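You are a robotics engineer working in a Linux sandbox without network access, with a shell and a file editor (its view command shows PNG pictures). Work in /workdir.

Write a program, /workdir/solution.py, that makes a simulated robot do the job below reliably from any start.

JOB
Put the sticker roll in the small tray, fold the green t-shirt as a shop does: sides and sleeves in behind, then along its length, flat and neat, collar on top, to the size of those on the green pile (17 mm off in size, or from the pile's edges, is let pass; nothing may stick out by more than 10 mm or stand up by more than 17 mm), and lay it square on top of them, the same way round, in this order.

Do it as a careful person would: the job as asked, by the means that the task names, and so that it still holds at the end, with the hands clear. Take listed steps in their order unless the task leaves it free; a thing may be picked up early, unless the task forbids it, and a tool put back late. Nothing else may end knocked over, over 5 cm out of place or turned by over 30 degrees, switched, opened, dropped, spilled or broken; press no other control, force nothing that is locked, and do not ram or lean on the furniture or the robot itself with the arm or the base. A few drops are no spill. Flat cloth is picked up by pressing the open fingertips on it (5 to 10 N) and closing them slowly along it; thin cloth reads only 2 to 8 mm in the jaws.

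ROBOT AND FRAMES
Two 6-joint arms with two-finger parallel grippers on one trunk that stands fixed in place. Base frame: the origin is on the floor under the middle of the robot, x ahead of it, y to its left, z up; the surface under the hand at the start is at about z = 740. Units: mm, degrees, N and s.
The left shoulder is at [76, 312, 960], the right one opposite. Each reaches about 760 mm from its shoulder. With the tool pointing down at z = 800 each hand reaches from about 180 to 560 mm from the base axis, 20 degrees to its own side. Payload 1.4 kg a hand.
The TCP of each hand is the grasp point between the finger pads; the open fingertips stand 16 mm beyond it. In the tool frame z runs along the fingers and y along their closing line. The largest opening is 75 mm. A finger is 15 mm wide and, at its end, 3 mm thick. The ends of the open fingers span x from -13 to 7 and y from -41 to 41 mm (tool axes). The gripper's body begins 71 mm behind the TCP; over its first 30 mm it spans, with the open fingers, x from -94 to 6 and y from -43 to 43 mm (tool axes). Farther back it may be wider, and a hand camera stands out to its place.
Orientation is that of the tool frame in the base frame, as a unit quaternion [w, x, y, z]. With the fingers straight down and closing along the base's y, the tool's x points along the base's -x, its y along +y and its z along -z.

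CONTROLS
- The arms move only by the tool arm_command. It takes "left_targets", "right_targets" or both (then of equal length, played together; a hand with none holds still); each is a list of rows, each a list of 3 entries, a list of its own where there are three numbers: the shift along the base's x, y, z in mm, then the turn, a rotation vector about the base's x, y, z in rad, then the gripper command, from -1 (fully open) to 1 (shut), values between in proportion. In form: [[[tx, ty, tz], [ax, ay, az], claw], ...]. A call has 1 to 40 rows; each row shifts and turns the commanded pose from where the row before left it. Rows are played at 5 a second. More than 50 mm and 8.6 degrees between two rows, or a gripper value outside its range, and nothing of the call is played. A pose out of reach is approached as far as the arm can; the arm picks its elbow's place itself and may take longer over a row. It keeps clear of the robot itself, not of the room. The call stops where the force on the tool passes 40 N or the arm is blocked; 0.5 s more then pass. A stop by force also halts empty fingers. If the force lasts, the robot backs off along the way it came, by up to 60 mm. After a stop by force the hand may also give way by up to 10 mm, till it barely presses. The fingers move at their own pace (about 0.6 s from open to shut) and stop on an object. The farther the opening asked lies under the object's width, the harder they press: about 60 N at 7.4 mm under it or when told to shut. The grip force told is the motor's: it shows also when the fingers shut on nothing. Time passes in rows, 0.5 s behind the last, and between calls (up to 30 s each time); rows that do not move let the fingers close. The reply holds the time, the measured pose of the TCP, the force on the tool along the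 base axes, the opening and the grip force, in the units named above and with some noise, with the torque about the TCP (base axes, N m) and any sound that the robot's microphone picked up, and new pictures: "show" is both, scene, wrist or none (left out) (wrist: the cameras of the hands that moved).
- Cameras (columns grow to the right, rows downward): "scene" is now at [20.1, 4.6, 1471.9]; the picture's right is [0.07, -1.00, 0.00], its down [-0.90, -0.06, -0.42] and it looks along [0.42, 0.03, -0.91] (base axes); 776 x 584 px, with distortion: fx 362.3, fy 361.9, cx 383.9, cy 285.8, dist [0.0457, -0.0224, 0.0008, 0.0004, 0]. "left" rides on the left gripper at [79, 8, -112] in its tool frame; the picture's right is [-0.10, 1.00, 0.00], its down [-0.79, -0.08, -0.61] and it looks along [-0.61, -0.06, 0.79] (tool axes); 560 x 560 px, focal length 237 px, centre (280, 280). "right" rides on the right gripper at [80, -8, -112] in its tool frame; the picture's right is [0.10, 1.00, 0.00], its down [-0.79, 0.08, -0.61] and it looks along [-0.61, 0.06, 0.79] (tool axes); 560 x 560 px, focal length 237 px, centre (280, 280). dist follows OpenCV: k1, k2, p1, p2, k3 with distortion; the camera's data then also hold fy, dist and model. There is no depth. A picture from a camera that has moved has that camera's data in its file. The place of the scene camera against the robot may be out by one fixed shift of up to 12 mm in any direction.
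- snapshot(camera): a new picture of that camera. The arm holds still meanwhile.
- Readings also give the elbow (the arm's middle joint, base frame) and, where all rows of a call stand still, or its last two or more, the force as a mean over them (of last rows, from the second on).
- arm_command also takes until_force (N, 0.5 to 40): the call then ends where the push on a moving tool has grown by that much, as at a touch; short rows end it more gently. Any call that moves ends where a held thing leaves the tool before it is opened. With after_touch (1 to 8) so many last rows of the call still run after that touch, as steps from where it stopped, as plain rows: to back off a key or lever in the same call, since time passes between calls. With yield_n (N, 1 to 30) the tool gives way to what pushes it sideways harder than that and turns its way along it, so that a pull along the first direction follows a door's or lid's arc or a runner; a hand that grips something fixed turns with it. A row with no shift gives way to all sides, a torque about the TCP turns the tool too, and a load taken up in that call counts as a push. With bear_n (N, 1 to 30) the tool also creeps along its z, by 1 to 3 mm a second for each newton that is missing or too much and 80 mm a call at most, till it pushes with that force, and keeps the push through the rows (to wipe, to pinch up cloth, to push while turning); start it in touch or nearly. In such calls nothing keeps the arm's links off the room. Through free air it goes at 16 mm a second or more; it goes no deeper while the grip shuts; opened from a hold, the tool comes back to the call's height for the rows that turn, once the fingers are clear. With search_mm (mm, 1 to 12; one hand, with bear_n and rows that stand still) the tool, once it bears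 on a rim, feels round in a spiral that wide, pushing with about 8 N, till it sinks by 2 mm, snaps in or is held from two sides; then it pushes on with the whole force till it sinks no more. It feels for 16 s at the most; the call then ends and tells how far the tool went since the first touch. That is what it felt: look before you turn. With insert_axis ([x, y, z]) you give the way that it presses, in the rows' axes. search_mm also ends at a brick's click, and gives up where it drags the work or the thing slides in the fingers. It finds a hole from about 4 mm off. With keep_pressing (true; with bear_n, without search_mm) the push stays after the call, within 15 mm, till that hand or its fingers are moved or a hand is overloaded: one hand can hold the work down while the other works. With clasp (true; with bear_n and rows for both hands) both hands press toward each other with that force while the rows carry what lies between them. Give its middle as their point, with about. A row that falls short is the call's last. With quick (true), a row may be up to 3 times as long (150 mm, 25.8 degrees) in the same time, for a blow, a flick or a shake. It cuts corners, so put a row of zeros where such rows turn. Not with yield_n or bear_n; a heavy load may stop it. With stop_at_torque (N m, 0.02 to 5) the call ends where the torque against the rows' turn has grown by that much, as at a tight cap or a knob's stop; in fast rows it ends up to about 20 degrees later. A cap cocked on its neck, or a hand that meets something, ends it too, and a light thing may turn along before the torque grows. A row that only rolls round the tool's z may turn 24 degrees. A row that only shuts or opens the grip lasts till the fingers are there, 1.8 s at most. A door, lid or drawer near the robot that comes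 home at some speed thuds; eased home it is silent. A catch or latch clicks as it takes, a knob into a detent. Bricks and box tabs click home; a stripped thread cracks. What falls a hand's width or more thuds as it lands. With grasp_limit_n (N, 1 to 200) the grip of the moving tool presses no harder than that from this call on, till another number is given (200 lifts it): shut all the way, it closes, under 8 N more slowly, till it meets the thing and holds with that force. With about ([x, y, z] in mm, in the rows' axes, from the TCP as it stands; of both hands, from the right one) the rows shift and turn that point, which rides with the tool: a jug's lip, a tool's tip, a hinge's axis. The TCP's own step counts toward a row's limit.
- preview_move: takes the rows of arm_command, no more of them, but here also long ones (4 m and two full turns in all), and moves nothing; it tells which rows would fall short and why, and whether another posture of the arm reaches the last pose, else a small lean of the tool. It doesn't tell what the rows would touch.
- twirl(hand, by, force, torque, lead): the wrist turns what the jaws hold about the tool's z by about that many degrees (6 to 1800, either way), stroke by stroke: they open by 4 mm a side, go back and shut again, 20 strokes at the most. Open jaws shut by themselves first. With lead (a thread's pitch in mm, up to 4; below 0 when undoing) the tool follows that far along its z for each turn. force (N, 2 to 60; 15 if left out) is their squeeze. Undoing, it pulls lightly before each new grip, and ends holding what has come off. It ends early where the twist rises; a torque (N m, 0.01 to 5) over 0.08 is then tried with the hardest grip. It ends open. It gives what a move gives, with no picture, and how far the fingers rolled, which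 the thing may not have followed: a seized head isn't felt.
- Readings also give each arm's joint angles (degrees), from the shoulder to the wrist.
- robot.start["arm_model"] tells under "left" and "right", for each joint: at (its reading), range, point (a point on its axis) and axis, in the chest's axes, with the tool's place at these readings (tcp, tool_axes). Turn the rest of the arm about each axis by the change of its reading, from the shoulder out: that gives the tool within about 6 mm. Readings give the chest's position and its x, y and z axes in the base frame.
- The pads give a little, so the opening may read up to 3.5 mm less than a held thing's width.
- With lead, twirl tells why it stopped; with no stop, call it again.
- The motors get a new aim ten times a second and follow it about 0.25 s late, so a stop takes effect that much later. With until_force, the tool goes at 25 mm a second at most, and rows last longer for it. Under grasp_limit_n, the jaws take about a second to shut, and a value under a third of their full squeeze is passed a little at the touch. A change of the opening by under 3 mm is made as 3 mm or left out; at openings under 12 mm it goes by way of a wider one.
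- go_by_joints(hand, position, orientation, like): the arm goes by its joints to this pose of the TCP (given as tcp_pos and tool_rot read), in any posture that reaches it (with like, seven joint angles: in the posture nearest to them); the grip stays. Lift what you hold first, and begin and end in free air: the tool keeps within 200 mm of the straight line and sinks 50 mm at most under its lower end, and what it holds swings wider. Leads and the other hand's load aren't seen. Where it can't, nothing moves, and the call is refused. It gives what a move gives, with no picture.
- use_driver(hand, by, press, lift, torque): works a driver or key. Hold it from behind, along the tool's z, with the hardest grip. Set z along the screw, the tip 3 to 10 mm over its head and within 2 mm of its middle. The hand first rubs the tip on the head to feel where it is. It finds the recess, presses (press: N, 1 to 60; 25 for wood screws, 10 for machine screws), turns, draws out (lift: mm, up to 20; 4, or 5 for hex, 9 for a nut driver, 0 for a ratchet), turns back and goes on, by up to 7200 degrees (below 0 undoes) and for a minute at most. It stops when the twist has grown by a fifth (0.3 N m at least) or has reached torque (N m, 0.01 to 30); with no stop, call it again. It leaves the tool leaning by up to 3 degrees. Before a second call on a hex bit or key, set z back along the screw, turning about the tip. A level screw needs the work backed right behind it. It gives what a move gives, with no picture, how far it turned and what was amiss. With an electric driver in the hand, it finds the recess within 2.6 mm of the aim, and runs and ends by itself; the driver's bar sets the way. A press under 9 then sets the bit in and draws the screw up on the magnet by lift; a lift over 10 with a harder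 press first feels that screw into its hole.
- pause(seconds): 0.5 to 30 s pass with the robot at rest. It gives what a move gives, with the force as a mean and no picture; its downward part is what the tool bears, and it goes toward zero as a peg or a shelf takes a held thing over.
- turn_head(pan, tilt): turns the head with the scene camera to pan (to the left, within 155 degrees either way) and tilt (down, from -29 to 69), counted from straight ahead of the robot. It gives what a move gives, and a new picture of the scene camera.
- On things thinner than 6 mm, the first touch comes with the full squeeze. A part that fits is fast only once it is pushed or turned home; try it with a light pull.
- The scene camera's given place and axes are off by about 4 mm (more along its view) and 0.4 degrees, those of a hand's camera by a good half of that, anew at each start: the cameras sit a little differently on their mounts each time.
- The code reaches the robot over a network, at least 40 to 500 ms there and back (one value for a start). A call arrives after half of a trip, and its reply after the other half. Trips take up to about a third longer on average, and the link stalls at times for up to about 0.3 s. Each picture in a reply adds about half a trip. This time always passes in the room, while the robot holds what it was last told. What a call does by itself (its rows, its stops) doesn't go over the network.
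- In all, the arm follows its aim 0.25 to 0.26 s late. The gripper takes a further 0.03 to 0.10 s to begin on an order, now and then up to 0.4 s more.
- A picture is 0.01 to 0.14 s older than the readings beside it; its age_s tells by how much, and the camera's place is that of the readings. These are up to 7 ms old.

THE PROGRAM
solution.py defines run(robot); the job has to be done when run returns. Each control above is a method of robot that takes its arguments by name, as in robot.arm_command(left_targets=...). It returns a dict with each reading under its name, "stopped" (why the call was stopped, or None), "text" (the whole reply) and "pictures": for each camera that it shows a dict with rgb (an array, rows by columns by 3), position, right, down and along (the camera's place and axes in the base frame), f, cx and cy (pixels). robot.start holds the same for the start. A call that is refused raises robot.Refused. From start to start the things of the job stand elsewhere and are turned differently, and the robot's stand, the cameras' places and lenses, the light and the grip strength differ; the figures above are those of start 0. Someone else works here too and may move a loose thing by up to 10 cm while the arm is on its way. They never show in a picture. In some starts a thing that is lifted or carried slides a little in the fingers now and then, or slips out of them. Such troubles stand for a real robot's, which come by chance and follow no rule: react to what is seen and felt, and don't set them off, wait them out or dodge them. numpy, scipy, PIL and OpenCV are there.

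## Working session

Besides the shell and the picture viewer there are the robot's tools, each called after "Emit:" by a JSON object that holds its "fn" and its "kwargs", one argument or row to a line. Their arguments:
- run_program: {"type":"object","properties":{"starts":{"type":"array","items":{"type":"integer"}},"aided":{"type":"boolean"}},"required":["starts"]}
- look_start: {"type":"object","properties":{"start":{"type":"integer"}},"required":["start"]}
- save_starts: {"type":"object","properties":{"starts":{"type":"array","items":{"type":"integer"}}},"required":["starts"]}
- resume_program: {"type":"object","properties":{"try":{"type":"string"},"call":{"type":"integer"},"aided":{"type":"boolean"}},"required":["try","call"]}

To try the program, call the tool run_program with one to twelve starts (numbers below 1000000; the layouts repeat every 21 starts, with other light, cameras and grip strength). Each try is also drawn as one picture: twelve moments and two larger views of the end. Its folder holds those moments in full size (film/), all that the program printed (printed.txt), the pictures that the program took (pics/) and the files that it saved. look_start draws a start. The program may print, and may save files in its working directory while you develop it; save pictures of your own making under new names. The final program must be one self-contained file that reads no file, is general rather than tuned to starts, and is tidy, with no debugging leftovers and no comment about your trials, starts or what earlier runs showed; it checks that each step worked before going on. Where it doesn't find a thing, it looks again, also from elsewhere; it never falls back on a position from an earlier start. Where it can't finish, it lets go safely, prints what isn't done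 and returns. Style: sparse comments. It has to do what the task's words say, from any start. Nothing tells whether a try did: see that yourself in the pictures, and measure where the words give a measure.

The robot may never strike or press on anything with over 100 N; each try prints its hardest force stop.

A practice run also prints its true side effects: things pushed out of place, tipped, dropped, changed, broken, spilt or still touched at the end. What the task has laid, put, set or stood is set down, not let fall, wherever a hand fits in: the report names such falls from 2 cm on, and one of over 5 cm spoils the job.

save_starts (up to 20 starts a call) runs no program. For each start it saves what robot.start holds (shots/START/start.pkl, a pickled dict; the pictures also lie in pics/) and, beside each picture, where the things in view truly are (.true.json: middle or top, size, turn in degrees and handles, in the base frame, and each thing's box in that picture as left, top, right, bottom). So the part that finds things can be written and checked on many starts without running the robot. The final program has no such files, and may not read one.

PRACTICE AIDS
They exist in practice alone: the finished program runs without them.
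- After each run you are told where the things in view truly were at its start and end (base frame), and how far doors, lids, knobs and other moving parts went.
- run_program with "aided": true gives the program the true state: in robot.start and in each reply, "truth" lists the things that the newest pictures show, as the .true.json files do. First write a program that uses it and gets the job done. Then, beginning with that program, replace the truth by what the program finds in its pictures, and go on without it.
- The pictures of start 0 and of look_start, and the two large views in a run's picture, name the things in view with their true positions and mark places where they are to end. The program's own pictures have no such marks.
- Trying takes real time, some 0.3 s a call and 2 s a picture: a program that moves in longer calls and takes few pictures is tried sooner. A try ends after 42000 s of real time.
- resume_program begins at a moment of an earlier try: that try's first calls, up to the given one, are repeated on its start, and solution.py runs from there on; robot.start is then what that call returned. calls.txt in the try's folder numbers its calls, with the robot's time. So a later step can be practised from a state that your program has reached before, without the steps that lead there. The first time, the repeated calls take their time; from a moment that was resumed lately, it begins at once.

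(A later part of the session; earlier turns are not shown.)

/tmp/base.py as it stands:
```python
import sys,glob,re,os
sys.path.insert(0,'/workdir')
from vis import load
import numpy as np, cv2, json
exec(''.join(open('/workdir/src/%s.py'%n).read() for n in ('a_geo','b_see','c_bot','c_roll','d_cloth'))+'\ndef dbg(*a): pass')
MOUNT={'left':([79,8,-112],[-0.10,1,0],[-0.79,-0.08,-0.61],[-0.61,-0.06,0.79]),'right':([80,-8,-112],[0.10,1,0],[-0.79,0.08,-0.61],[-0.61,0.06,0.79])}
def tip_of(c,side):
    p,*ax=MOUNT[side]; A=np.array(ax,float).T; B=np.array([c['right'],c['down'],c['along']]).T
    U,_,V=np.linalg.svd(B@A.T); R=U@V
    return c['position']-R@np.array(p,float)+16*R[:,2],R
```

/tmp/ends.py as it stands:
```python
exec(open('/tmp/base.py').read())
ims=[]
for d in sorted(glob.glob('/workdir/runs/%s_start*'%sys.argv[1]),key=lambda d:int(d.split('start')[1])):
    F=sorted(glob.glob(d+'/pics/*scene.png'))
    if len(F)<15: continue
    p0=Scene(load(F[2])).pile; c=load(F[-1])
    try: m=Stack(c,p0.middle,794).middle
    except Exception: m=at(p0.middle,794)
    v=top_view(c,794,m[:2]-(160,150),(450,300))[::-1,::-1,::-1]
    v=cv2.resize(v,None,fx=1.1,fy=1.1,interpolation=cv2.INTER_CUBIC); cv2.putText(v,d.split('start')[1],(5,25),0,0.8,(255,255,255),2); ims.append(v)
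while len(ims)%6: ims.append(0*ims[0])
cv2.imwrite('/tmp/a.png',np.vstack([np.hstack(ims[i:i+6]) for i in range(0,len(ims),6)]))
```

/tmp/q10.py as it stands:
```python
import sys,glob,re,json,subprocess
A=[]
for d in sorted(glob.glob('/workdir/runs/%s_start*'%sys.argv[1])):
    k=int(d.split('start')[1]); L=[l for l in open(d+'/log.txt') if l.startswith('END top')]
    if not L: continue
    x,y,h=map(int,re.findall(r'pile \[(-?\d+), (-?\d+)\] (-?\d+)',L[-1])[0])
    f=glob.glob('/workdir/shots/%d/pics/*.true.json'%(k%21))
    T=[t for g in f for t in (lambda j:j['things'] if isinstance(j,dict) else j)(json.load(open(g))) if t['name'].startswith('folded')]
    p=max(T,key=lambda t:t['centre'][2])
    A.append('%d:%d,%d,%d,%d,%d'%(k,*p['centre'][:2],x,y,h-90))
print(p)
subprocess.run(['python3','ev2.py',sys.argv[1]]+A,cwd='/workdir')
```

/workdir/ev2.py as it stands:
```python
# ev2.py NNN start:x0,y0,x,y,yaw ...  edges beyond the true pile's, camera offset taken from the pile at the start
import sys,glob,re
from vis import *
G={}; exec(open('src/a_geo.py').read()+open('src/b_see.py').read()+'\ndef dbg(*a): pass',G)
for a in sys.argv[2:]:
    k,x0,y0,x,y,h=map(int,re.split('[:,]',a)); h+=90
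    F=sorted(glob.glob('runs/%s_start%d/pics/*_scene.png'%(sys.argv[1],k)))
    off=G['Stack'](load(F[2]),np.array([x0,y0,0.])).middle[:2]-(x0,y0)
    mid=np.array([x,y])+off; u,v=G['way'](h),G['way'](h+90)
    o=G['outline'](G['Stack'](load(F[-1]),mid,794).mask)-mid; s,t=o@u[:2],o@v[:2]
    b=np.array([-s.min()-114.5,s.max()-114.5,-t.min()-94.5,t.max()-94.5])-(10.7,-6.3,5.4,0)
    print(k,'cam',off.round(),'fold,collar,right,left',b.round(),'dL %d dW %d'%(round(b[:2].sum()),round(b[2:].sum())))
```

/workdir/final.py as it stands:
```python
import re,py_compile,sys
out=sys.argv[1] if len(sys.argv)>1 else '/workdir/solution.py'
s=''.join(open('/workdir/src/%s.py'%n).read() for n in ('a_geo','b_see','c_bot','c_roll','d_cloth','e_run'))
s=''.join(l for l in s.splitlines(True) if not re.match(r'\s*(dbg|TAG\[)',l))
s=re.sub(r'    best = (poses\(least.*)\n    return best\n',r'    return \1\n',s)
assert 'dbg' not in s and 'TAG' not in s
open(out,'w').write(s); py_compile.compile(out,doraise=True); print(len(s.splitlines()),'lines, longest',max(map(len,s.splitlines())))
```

View /tmp/a.png

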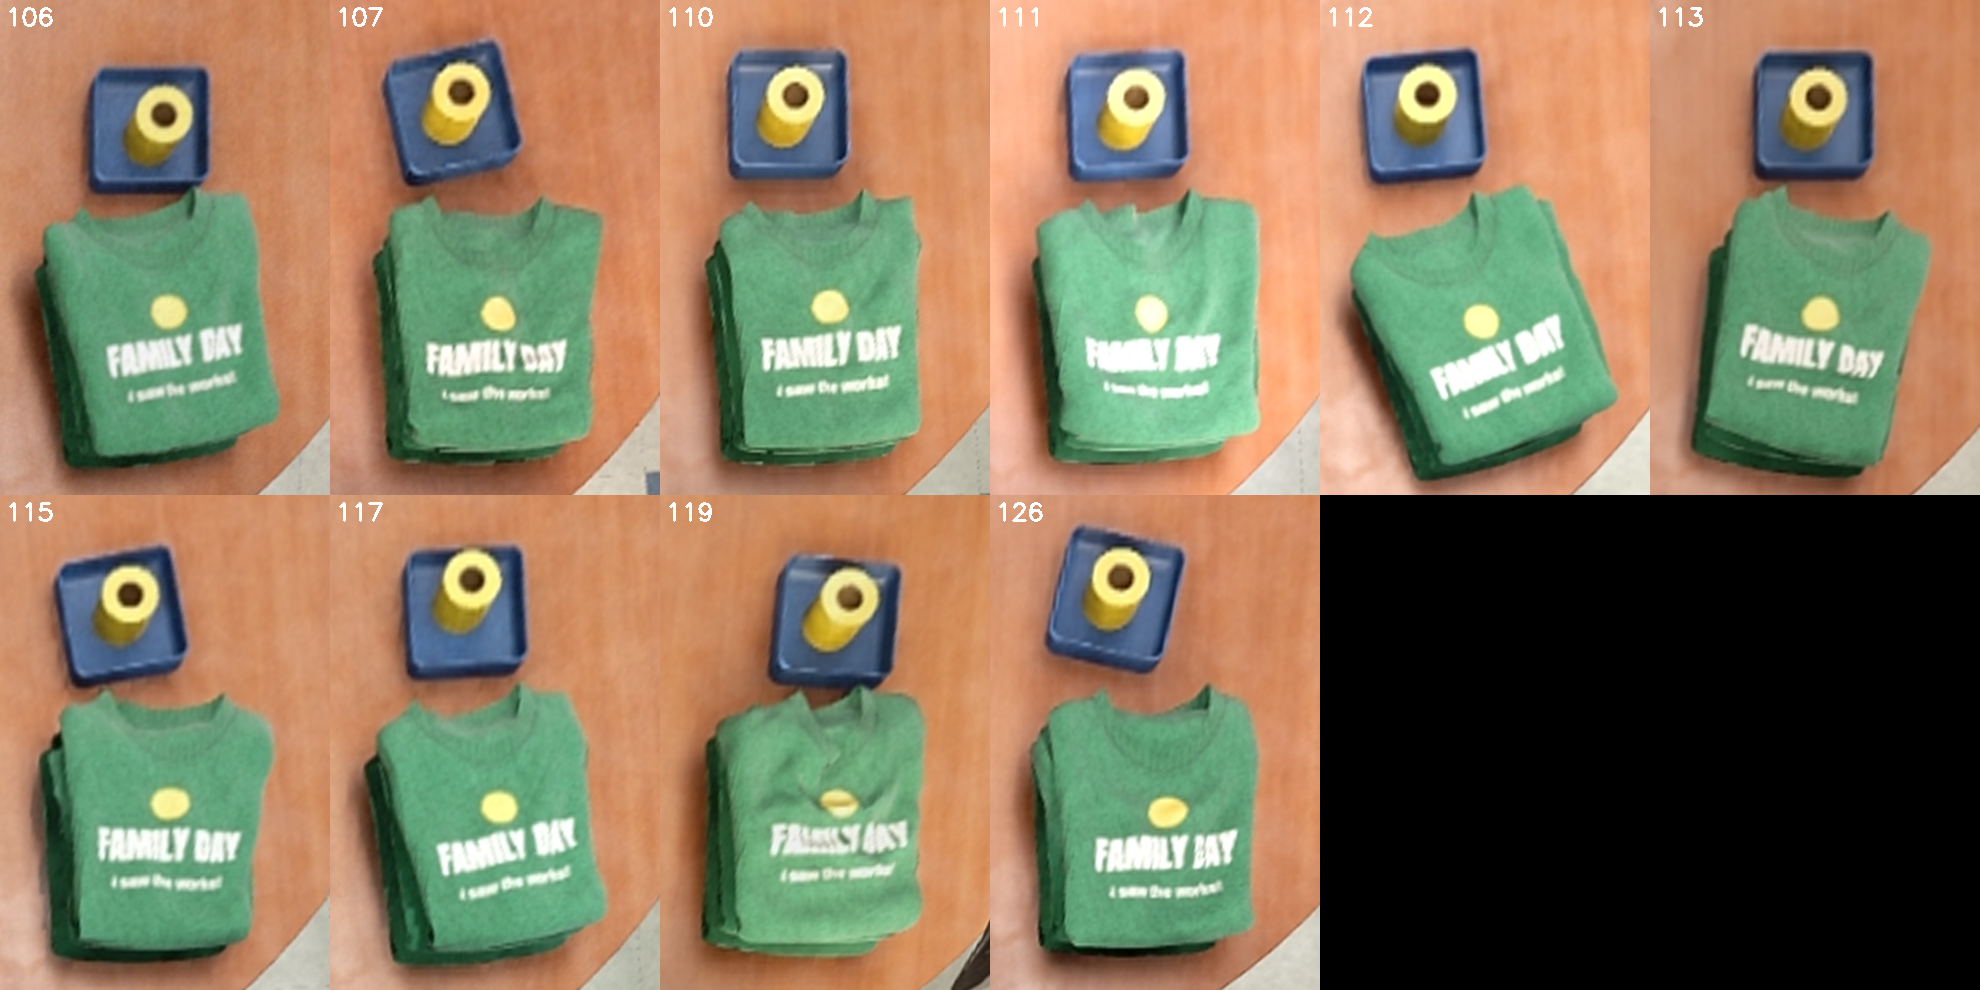

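```bash
cd /workdir && sed -i "s/    p=max(T,key=lambda t:t\['centre'\]\[2\])/    p=max(T,key=lambda t:t['centre'][2]) if T else {'centre':[411,-398]}/" /tmp/q10.py && python3 /tmp/q10.py 044; python3 final.py && cp solution.py /tmp/solution_v12.py && rm -rf src_v12 && cp -r src src_v12 && diff /tmp/solution_v11.py solution.py
```

```text
34 cam [-8.  4.] fold,collar,right,left [-4.  1.  4. 11.] dL -3 dW 15
68 cam [5. 8.] fold,collar,right,left [-2.  2. -6.  5.] dL 0 dW 0
74 cam [-2. -3.] fold,collar,right,left [-11.  -2.   2.  -1.] dL -13 dW 1
75 cam [-2.  7.] fold,collar,right,left [-15.  14.  -2.   2.] dL -1 dW 0
77 cam [13. -3.] fold,collar,right,left [10. -5.  3. 12.] dL 5 dW 16
79 cam [-4.  2.] fold,collar,right,left [-9.  5.  1. -0.] dL -4 dW 1
80 cam [-2.  6.] fold,collar,right,left [ 1. -2. -7.  2.] dL -2 dW -5
83 cam [ 1. -3.] fold,collar,right,left [-1.  6.  3. -3.] dL 5 dW 0
84 cam [ 5. -0.] fold,collar,right,left [-8. -3. -1. -2.] dL -11 dW -3
86 cam [ 3. -1.] fold,collar,right,left [-6.  5. -5. -1.] dL -1 dW -6
93 cam [17. -6.] fold,collar,right,left [ 2.  3. -7.  2.] dL 5 dW -5
94 cam [-4. -1.] fold,collar,right,left [-5.  5.  1.  1.] dL 0 dW 2
{'name': 'folded green t-shirt', 'centre': [428.0, -297.0, 771.0], 'size': [189.0, 229.0, 21.0], 'yaw': -84.0, 'tilt': 0, 'foot_top_z': [761.0, 782.0], 'box': [503, 220, 601, 313]}
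1397 lines, longest 130
809c809,810
< ROLL_HEIGHT, TRAY_SIDE, TRAY_RIM, TRAY_FLOOR = 28.0, 110.0, TABLE + 22, TABLE + 4
---
> ROLL_RADIUS, ROLL_HEIGHT = 26.5, 28.0
> TRAY_SIDE, TRAY_RIM, TRAY_FLOOR = 110.0, TABLE + 22, TABLE + 4
815a817,821
> def yellowness(rgb):
>     r, g, b = cv2.split(rgb.astype(np.float32))
>     return np.maximum(np.minimum(r, 1.4 * g - 0.4 * r) - b, 0)
> 
> 
819,820c825,827
<     r, g, b = cv2.split(top_view(cam, TABLE + 1 + ROLL_HEIGHT, corner, shape).astype(np.float32))
<     yellow = np.maximum(np.minimum(r, 1.4 * g - 0.4 * r) - b, 0)
---
>     foot = TABLE if near is None else near[2]
>     rgb = top_view(cam, foot + ROLL_HEIGHT, corner, shape)
>     yellow, g = yellowness(rgb), rgb[..., 1]
826c833
<     if score[best] < (0.22 if near is None else 0.15):
---
>     if score[best] < (0.18 if near is None else 0.15):
829c836,852
<     return at(corner + dark[np.linalg.norm(dark - best, axis=1) < 18].mean(0), TABLE)
---
>     return at(corner + dark[np.linalg.norm(dark - best, axis=1) < 18].mean(0), foot)
> 
> 
> def range_roll(cam, place):
>     """The roll's foot, its distance from the camera told by the size of the rim of its top."""
>     eye, top = cam['position'], place + ROLL_HEIGHT * UP
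>     radii = np.arange(17, 36, 0.25)
>     for _ in range(2):
>         spokes = np.array([way(heading(top - eye) + a) for a in range(-100, 101, 4)])
>         uv = project(cam, top + radii[:, None] * spokes[:, None])
>         yellow = yellowness(cv2.remap(np.ascontiguousarray(cam['rgb']), uv[..., 0], uv[..., 1], cv2.INTER_LINEAR))
>         rim = radii[ndi.gaussian_filter1d(yellow, 3, order=1).argmin(1), None] * spokes[:, :2]
>         fit = least_squares(lambda x: np.linalg.norm(rim - x[:2], axis=1) - x[2], (0, 0, ROLL_RADIUS), loss='cauchy', f_scale=0.5)
>         if np.median(np.abs(fit.fun)) > 1 or abs(fit.x[2] - ROLL_RADIUS) > 6:
>             return place
>         top = eye + (top + at(fit.x, 0) - eye) * ROLL_RADIUS / fit.x[2]
>     return top - ROLL_HEIGHT * UP
845c868
<     """Grips the roll across, steering by the hand's camera; gives the fingertips' place from its foot, in tool axes."""
---
>     """Picks the roll up, steering by the hand's camera; gives the fingertips' place from its foot, in tool axes."""
853c876,877
<         seen = find_roll(arms.camera(side), place)
---
>         cam = arms.camera(side)
>         seen = find_roll(cam, place)
855a880
>         seen = range_roll(cam, seen)
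868c893,896
<     return (tip - place) @ R
---
>     # Slowly and with pauses, so that cloth under the roll does not come along.
>     for _ in range(3):
>         arms.nudge({side: 14 * UP}, [0] * 3)
>     return (tip - at(place, TABLE)) @ R
897a926,927
>         hue = layout.colours.hue
>         self.plain = self.cloth & (hue > 0.6 * np.median(hue[self.cloth]))
915c945
<     """Puts the roll in the tray; where no hand reaches both, one passes it on by way of the table's middle."""
---
>     """Puts the roll in the tray; where no hand reaches both, one stands it on plain cloth for the other."""
931c961
<             goal = at(min(points(grow(scene.cloth, -50))[::7], key=lambda p: np.hypot(p[0] - 440, p[1] - 40)), CLOTH)
---
>             goal = at(min(points(grow(scene.plain, -50))[::7], key=lambda p: np.hypot(p[0] - 430, p[1] - 50)), CLOTH)
```

Emit:
{"fn": "run_program", "kwargs": {
  "starts": [127,128,129,130,131,132,133,134,135,136,137,138]
}}

```text
start 127: the program ran to its end; ended at 401 s after 266 calls; force stops 0; side effects: none; picture: runs/054_start127/film.png
truly, at the start (base frame, mm): sticker roll middle [339.0, 261.0, 754.0], turned 170.0 degrees; prize dish top [627.0, -376.0, 744.0], turned -180.0 degrees; green t-shirt middle [427.0, -12.0, 742.0], its own corners (two of the hem, then the upper outer ends) [[577.0, 231.0, 742.0], [245.0, 208.0, 742.0], [184.0, -144.0, 743.0], [687.0, -109.0, 743.0]], the middle of its top edge [442.0, -214.0, 742.0], 100% lying open; folded green t-shirt middle [424.0, -375.0, 771.0], turned -83.0 degrees; folded green t-shirt middle [424.0, -367.0, 750.0], turned -86.0 degrees; small tray middle [627.0, -376.0, 751.0], turned -180.0 degrees
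truly, at the end (base frame, mm): sticker roll middle [624.0, -375.0, 758.0], turned 79.0 degrees; prize dish top [627.0, -376.0, 744.0], turned -180.0 degrees; green t-shirt middle [406.0, -360.0, 793.0], its own corners (two of the hem, then the upper outer ends) [[498.0, -312.0, 786.0], [494.0, -381.0, 787.0], [451.0, -287.0, 793.0], [458.0, -409.0, 797.0]], the middle of its top edge [519.0, -354.0, 783.0], 27% lying open; folded green t-shirt middle [419.0, -360.0, 771.0], turned -84.0 degrees; folded green t-shirt middle [423.0, -357.0, 750.0], turned -85.0 degrees
Done.

start 128: the program ran to its end; ended at 401 s after 264 calls; force stops 0; side effects: none; picture: runs/054_start128/film.png
truly, at the start (base frame, mm): sticker roll middle [323.0, 312.0, 754.0], turned 46.0 degrees; prize dish top [631.0, -318.0, 744.0], turned -166.0 degrees; green t-shirt middle [405.0, 5.0, 742.0], its own corners (two of the hem, then the upper outer ends) [[525.0, 264.0, 742.0], [198.0, 202.0, 742.0], [179.0, -155.0, 743.0], [675.0, -60.0, 743.0]], the middle of its top edge [443.0, -194.0, 742.0], 100% lying open; folded green t-shirt middle [423.0, -343.0, 771.0], turned -85.0 degrees; folded green t-shirt middle [421.0, -342.0, 750.0], turned -88.0 degrees
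truly, at the end (base frame, mm): sticker roll middle [637.0, -318.0, 758.0], turned -30.0 degrees; prize dish top [631.0, -318.0, 744.0], turned -166.0 degrees; green t-shirt middle [412.0, -335.0, 792.0], its own corners (two of the hem, then the upper outer ends) [[498.0, -298.0, 789.0], [482.0, -360.0, 794.0], [450.0, -267.0, 795.0], [469.0, -367.0, 799.0]], the middle of its top edge [512.0, -316.0, 783.0], 27% lying open; folded green t-shirt middle [422.0, -335.0, 771.0], turned -82.0 degrees; folded green t-shirt middle [424.0, -335.0, 750.0], turned -84.0 degrees
Trying again: the roll slipped out of the fingers.
Done.

start 129: the program ran to its end; ended at 349 s after 248 calls; force stops 0; side effects: none; picture: runs/054_start129/film.png
truly, at the start (base frame, mm): sticker roll middle [402.0, 421.0, 754.0], turned 55.0 degrees; prize dish top [621.0, -303.0, 744.0], turned 170.0 degrees; green t-shirt middle [415.0, 85.0, 742.0], its own corners (two of the hem, then the upper outer ends) [[553.0, 335.0, 742.0], [222.0, 295.0, 742.0], [178.0, -59.0, 743.0], [679.0, 1.0, 743.0]], the middle of its top edge [439.0, -116.0, 742.0], 100% lying open; folded green t-shirt middle [406.0, -259.0, 771.0], turned -86.0 degrees; folded green t-shirt middle [405.0, -256.0, 750.0], turned -89.0 degrees
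truly, at the end (base frame, mm): sticker roll middle [622.0, -304.0, 758.0], turned -43.0 degrees; prize dish top [621.0, -303.0, 744.0], turned 170.0 degrees; green t-shirt middle [393.0, -261.0, 792.0], its own corners (two of the hem, then the upper outer ends) [[492.0, -197.0, 786.0], [492.0, -288.0, 789.0], [432.0, -196.0, 793.0], [446.0, -307.0, 795.0]], the middle of its top edge [500.0, -247.0, 783.0], 27% lying open; folded green t-shirt middle [401.0, -258.0, 771.0], turned -86.0 degrees; folded green t-shirt middle [402.0, -255.0, 750.0], turned -89.0 degrees
Done.

start 130: the program ran to its end; ended at 389 s after 250 calls; force stops 0; side effects: none; picture: runs/054_start130/film.png
truly, at the start (base frame, mm): sticker roll middle [425.0, 365.0, 754.0], turned 29.0 degrees; prize dish top [601.0, -327.0, 744.0], turned 173.0 degrees; green t-shirt middle [439.0, 47.0, 742.0], its own corners (two of the hem, then the upper outer ends) [[610.0, 276.0, 742.0], [277.0, 282.0, 742.0], [185.0, -63.0, 743.0], [690.0, -72.0, 743.0]], the middle of its top edge [436.0, -156.0, 742.0], 100% lying open; folded green t-shirt middle [386.0, -316.0, 771.0], turned -77.0 degrees; folded green t-shirt middle [384.0, -309.0, 750.0], turned -80.0 degrees; small tray middle [601.0, -327.0, 751.0], turned 173.0 degrees
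truly, at the end (base frame, mm): sticker roll middle [604.0, -329.0, 758.0], turned -68.0 degrees; prize dish top [601.0, -327.0, 744.0], turned 173.0 degrees; green t-shirt middle [374.0, -314.0, 792.0], its own corners (two of the hem, then the upper outer ends) [[465.0, -258.0, 787.0], [469.0, -315.0, 792.0], [412.0, -234.0, 796.0], [429.0, -367.0, 796.0]], the middle of its top edge [484.0, -299.0, 783.0], 26% lying open; folded green t-shirt middle [384.0, -314.0, 771.0], turned -78.0 degrees; folded green t-shirt middle [383.0, -308.0, 750.0], turned -80.0 degrees
Done.

start 131: the program ran to its end; ended at 391 s after 272 calls; force stops 0; side effects: none; picture: runs/054_start131/film.png
truly, at the start (base frame, mm): sticker roll middle [315.0, 269.0, 754.0], turned -128.0 degrees; prize dish top [649.0, -321.0, 744.0], turned -179.0 degrees; green t-shirt middle [435.0, 8.0, 742.0], its own corners (two of the hem, then the upper outer ends) [[566.0, 261.0, 742.0], [237.0, 214.0, 742.0], [201.0, -141.0, 743.0], [701.0, -70.0, 743.0]], the middle of its top edge [463.0, -193.0, 742.0], 100% lying open; folded green t-shirt middle [443.0, -347.0, 771.0], turned -85.0 degrees; folded green t-shirt middle [441.0, -345.0, 750.0], turned -88.0 degrees; small tray middle [649.0, -321.0, 751.0], turned -179.0 degrees
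truly, at the end (base frame, mm): sticker roll middle [653.0, -318.0, 758.0], turned 154.0 degrees; prize dish top [649.0, -321.0, 744.0], turned -179.0 degrees; green t-shirt middle [420.0, -345.0, 792.0], its own corners (two of the hem, then the upper outer ends) [[513.0, -267.0, 787.0], [521.0, -365.0, 788.0], [467.0, -283.0, 791.0], [469.0, -391.0, 796.0]], the middle of its top edge [531.0, -341.0, 783.0], 27% lying open; folded green t-shirt middle [424.0, -348.0, 771.0], turned -85.0 degrees; folded green t-shirt middle [426.0, -343.0, 750.0], turned -86.0 degrees
Done.

start 132: the program ran to its end; ended at 362 s after 272 calls; force stops 0; side effects: none; picture: runs/054_start132/film.png
truly, at the start (base frame, mm): sticker roll middle [437.0, 368.0, 754.0], turned -34.0 degrees; prize dish top [658.0, -340.0, 744.0], turned -178.0 degrees; green t-shirt middle [444.0, 15.0, 742.0], its own corners (two of the hem, then the upper outer ends) [[584.0, 264.0, 742.0], [253.0, 228.0, 742.0], [206.0, -126.0, 743.0], [707.0, -71.0, 743.0]], the middle of its top edge [466.0, -186.0, 742.0], 100% lying open; folded green t-shirt middle [451.0, -349.0, 771.0], turned -84.0 degrees; folded green t-shirt middle [451.0, -344.0, 750.0], turned -86.0 degrees
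truly, at the end (base frame, mm): sticker roll middle [660.0, -338.0, 758.0], turned -126.0 degrees; prize dish top [658.0, -340.0, 744.0], turned -178.0 degrees; green t-shirt middle [440.0, -348.0, 792.0], its own corners (two of the hem, then the upper outer ends) [[521.0, -281.0, 788.0], [521.0, -343.0, 789.0], [482.0, -275.0, 793.0], [490.0, -380.0, 795.0]], the middle of its top edge [544.0, -317.0, 783.0], 27% lying open; folded green t-shirt middle [450.0, -344.0, 771.0], turned -81.0 degrees; folded green t-shirt middle [453.0, -338.0, 750.0], turned -82.0 degrees
Done.

start 133: the program ran to its end; ended at 291 s after 242 calls; force stops 0; side effects: none; picture: runs/054_start133/film.png
truly, at the start (base frame, mm): sticker roll middle [441.0, 458.0, 754.0], turned 69.0 degrees; prize dish top [636.0, -193.0, 744.0], turned -175.0 degrees; green t-shirt middle [416.0, 119.0, 742.0], its own corners (two of the hem, then the upper outer ends) [[547.0, 372.0, 742.0], [217.0, 324.0, 742.0], [183.0, -31.0, 743.0], [682.0, 42.0, 743.0]], the middle of its top edge [445.0, -82.0, 742.0], 100% lying open; folded green t-shirt middle [423.0, -240.0, 771.0], turned -70.0 degrees; folded green t-shirt middle [421.0, -232.0, 750.0], turned -72.0 degrees; small tray middle [636.0, -193.0, 751.0], turned -175.0 degrees
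truly, at the end (base frame, mm): sticker roll middle [645.0, -193.0, 758.0], turned -34.0 degrees; prize dish top [636.0, -193.0, 744.0], turned -175.0 degrees; green t-shirt middle [411.0, -238.0, 793.0], its own corners (two of the hem, then the upper outer ends) [[506.0, -174.0, 786.0], [525.0, -238.0, 789.0], [417.0, -168.0, 795.0], [463.0, -279.0, 795.0]], the middle of its top edge [507.0, -206.0, 792.0], 26% lying open; folded green t-shirt middle [418.0, -241.0, 771.0], turned -70.0 degrees; folded green t-shirt middle [419.0, -230.0, 750.0], turned -73.0 degrees
Done.

start 134: the program ran to its end; ended at 433 s after 272 calls; force stops 0; side effects: none; picture: runs/054_start134/film.png
truly, at the start (base frame, mm): sticker roll middle [394.0, 363.0, 754.0], turned -121.0 degrees; prize dish top [657.0, -303.0, 744.0], turned -180.0 degrees; green t-shirt middle [455.0, 59.0, 742.0], its own corners (two of the hem, then the upper outer ends) [[603.0, 303.0, 742.0], [271.0, 277.0, 742.0], [212.0, -75.0, 743.0], [715.0, -36.0, 743.0]], the middle of its top edge [470.0, -143.0, 742.0], 100% lying open; folded green t-shirt middle [450.0, -291.0, 771.0], turned -91.0 degrees; folded green t-shirt middle [448.0, -290.0, 750.0], turned -94.0 degrees
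truly, at the end (base frame, mm): sticker roll middle [664.0, -301.0, 758.0], turned 147.0 degrees; prize dish top [657.0, -303.0, 744.0], turned -180.0 degrees; green t-shirt middle [431.0, -286.0, 792.0], its own corners (two of the hem, then the upper outer ends) [[546.0, -266.0, 789.0], [523.0, -329.0, 789.0], [489.0, -231.0, 793.0], [471.0, -327.0, 794.0]], the middle of its top edge [537.0, -295.0, 787.0], 26% lying open; folded green t-shirt middle [440.0, -288.0, 771.0], turned -95.0 degrees; folded green t-shirt middle [441.0, -288.0, 750.0], turned -95.0 degrees
Done.

start 135: the program ran to its end; ended at 332 s after 264 calls; force stops 0; side effects: none; picture: runs/054_start135/film.png
truly, at the start (base frame, mm): sticker roll middle [525.0, 240.0, 754.0], turned -62.0 degrees; green t-shirt middle [422.0, -74.0, 742.0], its own corners (two of the hem, then the upper outer ends) [[554.0, 179.0, 742.0], [224.0, 132.0, 742.0], [188.0, -223.0, 743.0], [688.0, -152.0, 743.0]], the middle of its top edge [450.0, -275.0, 742.0], 100% lying open; folded green t-shirt middle [437.0, -443.0, 771.0], turned -81.0 degrees; folded green t-shirt middle [437.0, -437.0, 750.0], turned -84.0 degrees; small tray middle [646.0, -423.0, 751.0], turned -176.0 degrees
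truly, at the end (base frame, mm): sticker roll middle [647.0, -424.0, 758.0], turned -142.0 degrees; prize dish top [646.0, -423.0, 744.0], turned -176.0 degrees; green t-shirt middle [422.0, -429.0, 792.0], its own corners (two of the hem, then the upper outer ends) [[510.0, -363.0, 785.0], [508.0, -446.0, 789.0], [469.0, -359.0, 794.0], [477.0, -468.0, 795.0]], the middle of its top edge [536.0, -411.0, 783.0], 28% lying open; folded green t-shirt middle [436.0, -431.0, 771.0], turned -81.0 degrees; folded green t-shirt middle [439.0, -430.0, 750.0], turned -83.0 degrees
Done.

start 136: the program ran to its end; ended at 349 s after 266 calls; force stops 0; side effects: none; picture: runs/054_start136/film.png
truly, at the start (base frame, mm): sticker roll middle [374.0, 333.0, 754.0], turned -78.0 degrees; prize dish top [633.0, -282.0, 744.0], turned -170.0 degrees; green t-shirt middle [417.0, 49.0, 742.0], its own corners (two of the hem, then the upper outer ends) [[546.0, 304.0, 742.0], [217.0, 252.0, 742.0], [186.0, -103.0, 743.0], [685.0, -25.0, 743.0]], the middle of its top edge [449.0, -151.0, 742.0], 100% lying open; folded green t-shirt middle [428.0, -297.0, 771.0], turned -84.0 degrees; folded green t-shirt middle [426.0, -295.0, 750.0], turned -87.0 degrees; small tray middle [633.0, -282.0, 751.0], turned -170.0 degrees
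truly, at the end (base frame, mm): sticker roll middle [643.0, -285.0, 758.0], turned -163.0 degrees; prize dish top [633.0, -282.0, 744.0], turned -170.0 degrees; green t-shirt middle [412.0, -299.0, 793.0], its own corners (two of the hem, then the upper outer ends) [[525.0, -273.0, 789.0], [486.0, -335.0, 792.0], [456.0, -229.0, 796.0], [451.0, -346.0, 797.0]], the middle of its top edge [518.0, -282.0, 793.0], 27% lying open; folded green t-shirt middle [421.0, -297.0, 771.0], turned -87.0 degrees; folded green t-shirt middle [421.0, -295.0, 750.0], turned -88.0 degrees
Done.

start 137: the program ran to its end; ended at 328 s after 264 calls; force stops 0; side effects: none; picture: runs/054_start137/film.png
truly, at the start (base frame, mm): sticker roll middle [457.0, 261.0, 754.0], turned -150.0 degrees; prize dish top [637.0, -403.0, 744.0], turned 180.0 degrees; green t-shirt middle [438.0, -67.0, 742.0], its own corners (two of the hem, then the upper outer ends) [[587.0, 177.0, 742.0], [255.0, 152.0, 742.0], [195.0, -200.0, 743.0], [698.0, -162.0, 743.0]], the middle of its top edge [453.0, -269.0, 742.0], 100% lying open; folded green t-shirt middle [423.0, -410.0, 771.0], turned -95.0 degrees; folded green t-shirt middle [421.0, -412.0, 750.0], turned -98.0 degrees; small tray middle [637.0, -403.0, 751.0], turned 180.0 degrees
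truly, at the end (base frame, mm): sticker roll middle [642.0, -405.0, 758.0], turned 131.0 degrees; prize dish top [637.0, -403.0, 744.0], turned 180.0 degrees; green t-shirt middle [401.0, -398.0, 793.0], its own corners (two of the hem, then the upper outer ends) [[496.0, -356.0, 785.0], [479.0, -450.0, 790.0], [460.0, -361.0, 791.0], [444.0, -452.0, 796.0]], the middle of its top edge [512.0, -405.0, 783.0], 28% lying open; folded green t-shirt middle [409.0, -401.0, 771.0], turned -97.0 degrees; folded green t-shirt middle [411.0, -406.0, 750.0], turned -97.0 degrees
Done.

start 138: the program ran to its end; ended at 340 s after 272 calls; force stops 0; side effects: none; picture: runs/054_start138/film.png
truly, at the start (base frame, mm): sticker roll middle [368.0, 304.0, 754.0], turned 178.0 degrees; prize dish top [658.0, -322.0, 744.0], turned -177.0 degrees; green t-shirt middle [437.0, 30.0, 742.0], its own corners (two of the hem, then the upper outer ends) [[572.0, 281.0, 742.0], [242.0, 238.0, 742.0], [202.0, -117.0, 743.0], [702.0, -52.0, 743.0]], the middle of its top edge [463.0, -171.0, 742.0], 100% lying open; folded green t-shirt middle [448.0, -333.0, 771.0], turned -85.0 degrees; folded green t-shirt middle [446.0, -329.0, 750.0], turned -87.0 degrees; small tray middle [658.0, -322.0, 751.0], turned -177.0 degrees
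truly, at the end (base frame, mm): sticker roll middle [671.0, -322.0, 758.0], turned 97.0 degrees; prize dish top [658.0, -322.0, 744.0], turned -177.0 degrees; green t-shirt middle [439.0, -328.0, 794.0], its own corners (two of the hem, then the upper outer ends) [[527.0, -288.0, 783.0], [534.0, -334.0, 786.0], [480.0, -264.0, 801.0], [494.0, -364.0, 800.0]], the middle of its top edge [523.0, -308.0, 783.0], 26% lying open; folded green t-shirt middle [445.0, -325.0, 771.0], turned -81.0 degrees; folded green t-shirt middle [449.0, -321.0, 750.0], turned -83.0 degrees
Not done in full: the shirt lies on the pile, but seems 18 mm off its size or edges.
```

```bash
cd /workdir && python3 ev2.py 054 127:424,-375,419,-360,-84 128:423,-343,422,-335,-82 129:406,-259,401,-258,-86 130:386,-316,384,-314,-78 131:443,-347,424,-348,-85 132:451,-349,450,-344,-81 133:423,-240,418,-241,-70 134:450,-291,440,-288,-95 135:437,-443,436,-431,-81 136:428,-297,421,-297,-87 137:423,-410,409,-401,-97 138:448,-333,445,-325,-81; python3 /tmp/ends.py 054; cmp solution.py /tmp/solution_v12.py && echo same
```

```text
127 cam [-9.  7.] fold,collar,right,left [-7.  0. -3. -5.] dL -7 dW -8
128 cam [-5. -2.] fold,collar,right,left [-9. -6. -2.  5.] dL -15 dW 3
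129 cam [4. 6.] fold,collar,right,left [-14.   3.  -1.   2.] dL -11 dW 1
130 cam [-5.  3.] fold,collar,right,left [ -6.   5.   2. -10.] dL -2 dW -9
131 cam [ 4. -3.] fold,collar,right,left [-13.  10.  -6.  -4.] dL -3 dW -9
132 cam [-4.  6.] fold,collar,right,left [-2.  5.  1.  8.] dL 3 dW 9
133 cam [10. -4.] fold,collar,right,left [-13.   3.  -6.  -4.] dL -10 dW -10
134 cam [11. -2.] fold,collar,right,left [-12.  10.   1.  -3.] dL -1 dW -2
135 cam [0. 1.] fold,collar,right,left [-2.  5. -8. -0.] dL 2 dW -8
136 cam [-3. -8.] fold,collar,right,left [-4.  2. -3.  5.] dL -2 dW 2
137 cam [10. -1.] fold,collar,right,left [-17.  -0.  -2.   5.] dL -17 dW 2
138 cam [5. 7.] fold,collar,right,left [-13.  -3.  -1.   2.] dL -17 dW 1
same
```

View /tmp/a.png

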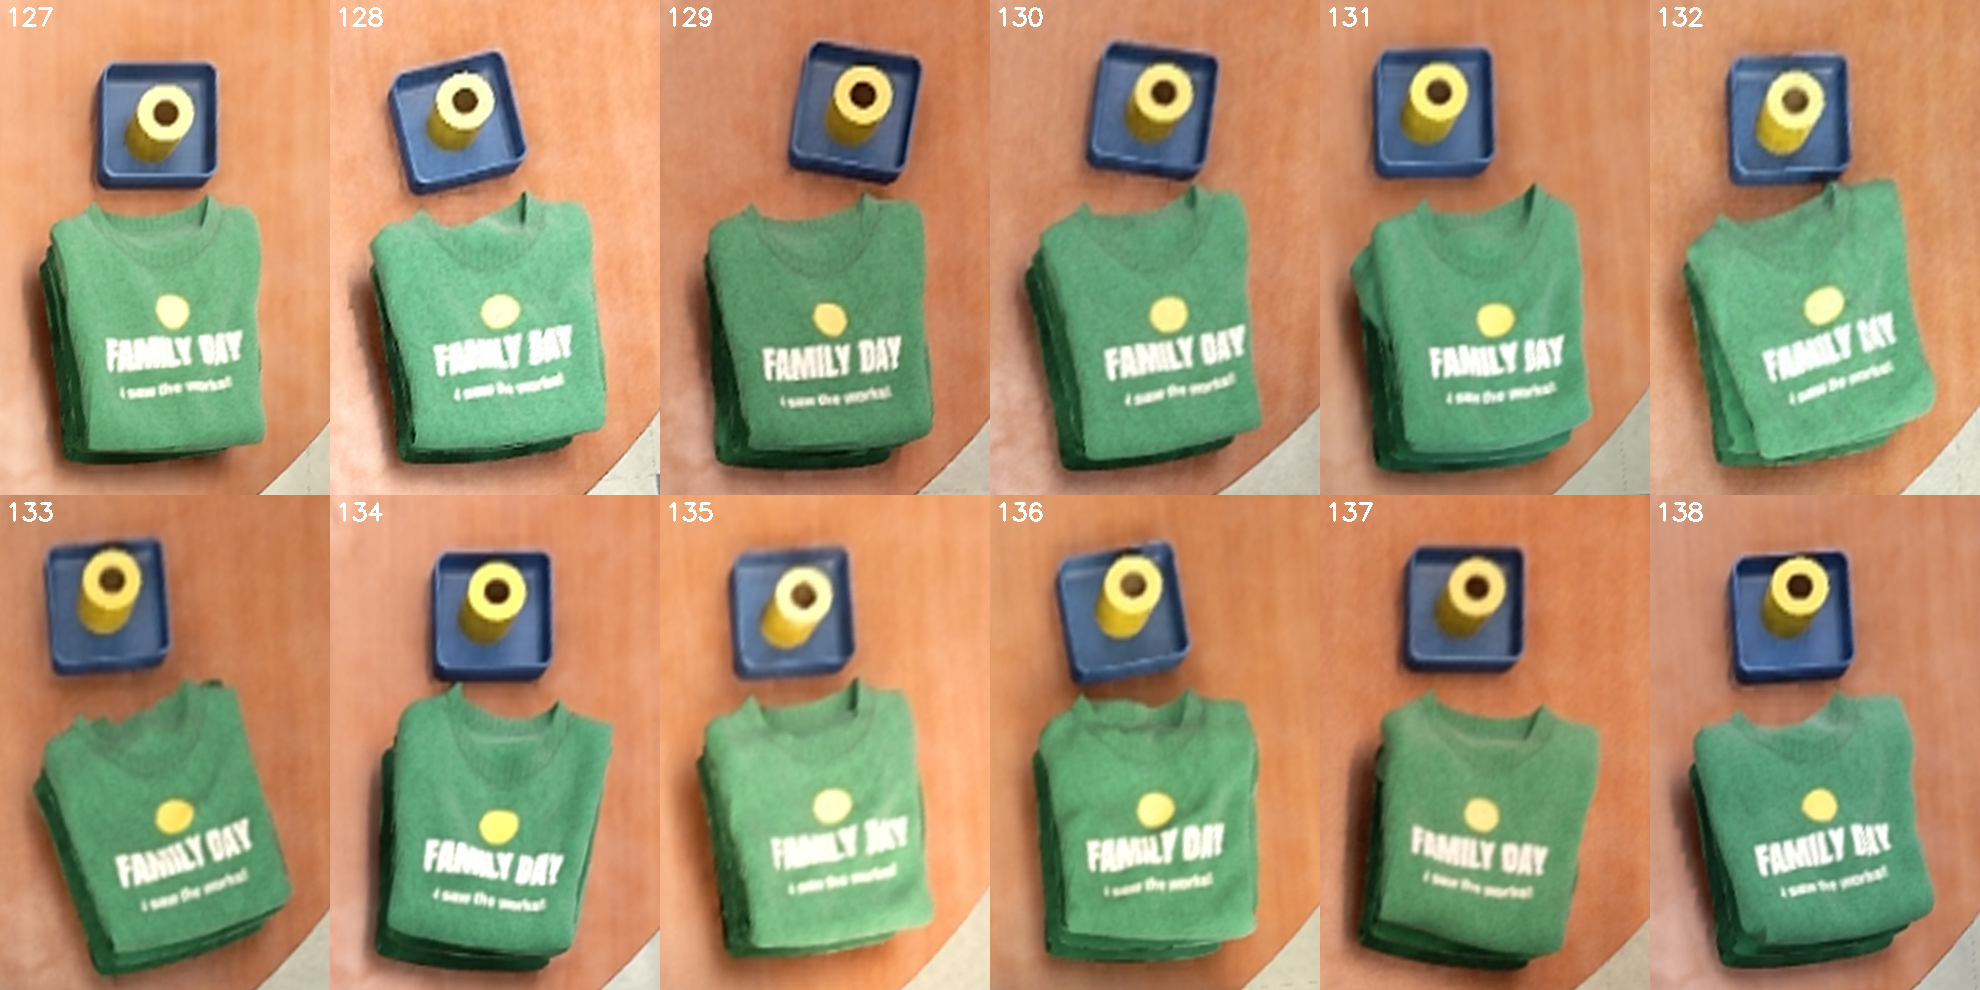

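```bash
cd /workdir; ls; ls src; grep -n "LAST_FOLD\|TUFT\|fold_end" src/*.py
```

```text
__pycache__
cal.pkl
cal.py
cal.txt
coll.pkl
crop.py
downs.pkl
e1.py
e2.py
e3.py
ed.py
ev.py
ev2.py
fake.py
final.py
hang.py
hc.py
layouts.pkl
lib.py
mk.sh
mont.py
off.py
om.py
pics
pk.py
prev_s.pkl
reg.pkl
runs
rv.sh
shots
sm.sh
solution.py
src
src_v1
src_v10
src_v11
src_v12
src_v2
src_v3
src_v4
src_v5
src_v6
src_v7
src_v8
src_v9
st.py
start0
sum.py
t1.py
t10.py
t11.py
t12.py
t13.py
t14.py
t15.py
t16.py
t17.py
t18.py
t19.py
t2.py
t20.py
t21.py
t22.py
t23.py
t24.py
t25.py
t26.py
t27.py
t28.py
t29.py
t3.py
t30.py
t31.py
t32.py
t33.py
t34.py
t35.py
t36.py
t37.py
t38.py
t39.py
t4.py
t40.py
t41.py
t42.py
t43.py
t44.py
t45.py
t46.py
t47.py
t48.py
t49.py
t5.py
t50.py
t51.py
t52.py
t53.py
t54.py
t55.py
t56.py
t57.py
t6.py
t7.py
t8.py
t9.py
v5.sh
views.sh
vis.py
wc.py
a_geo.py
b_see.py
c_bot.py
c_roll.py
d_cloth.py
dbg.py
e_run.py
x1.py
x2.py
x3.py
x4.py
x5.py
x6.py
x7.py
x8.py
x9.py
src/d_cloth.py:149:LAST_FOLD, TUFT, APART, SKEW = 230, 77, 46, 6.5
src/d_cloth.py:196:        s = strip.length - LAST_FOLD
src/d_cloth.py:238:def fold_end(pile):
src/d_cloth.py:240:    return at(pile.middle - pile.u * (111 - TUFT), PILE_TOP + 18)
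src/d_cloth.py:245:    high, low = (hold.station(fold_end(pile) + height * UP, hold.turn_to(pile), roll)
src/d_cloth.py:259:    hang = LAST_FOLD - TUFT - 4
src/d_cloth.py:275:        tips, wanted = hold.station(touch + (fold_end(pile) - touch) * f + forward * pile.u + higher * UP, turn, 32 + 13 * f)
```

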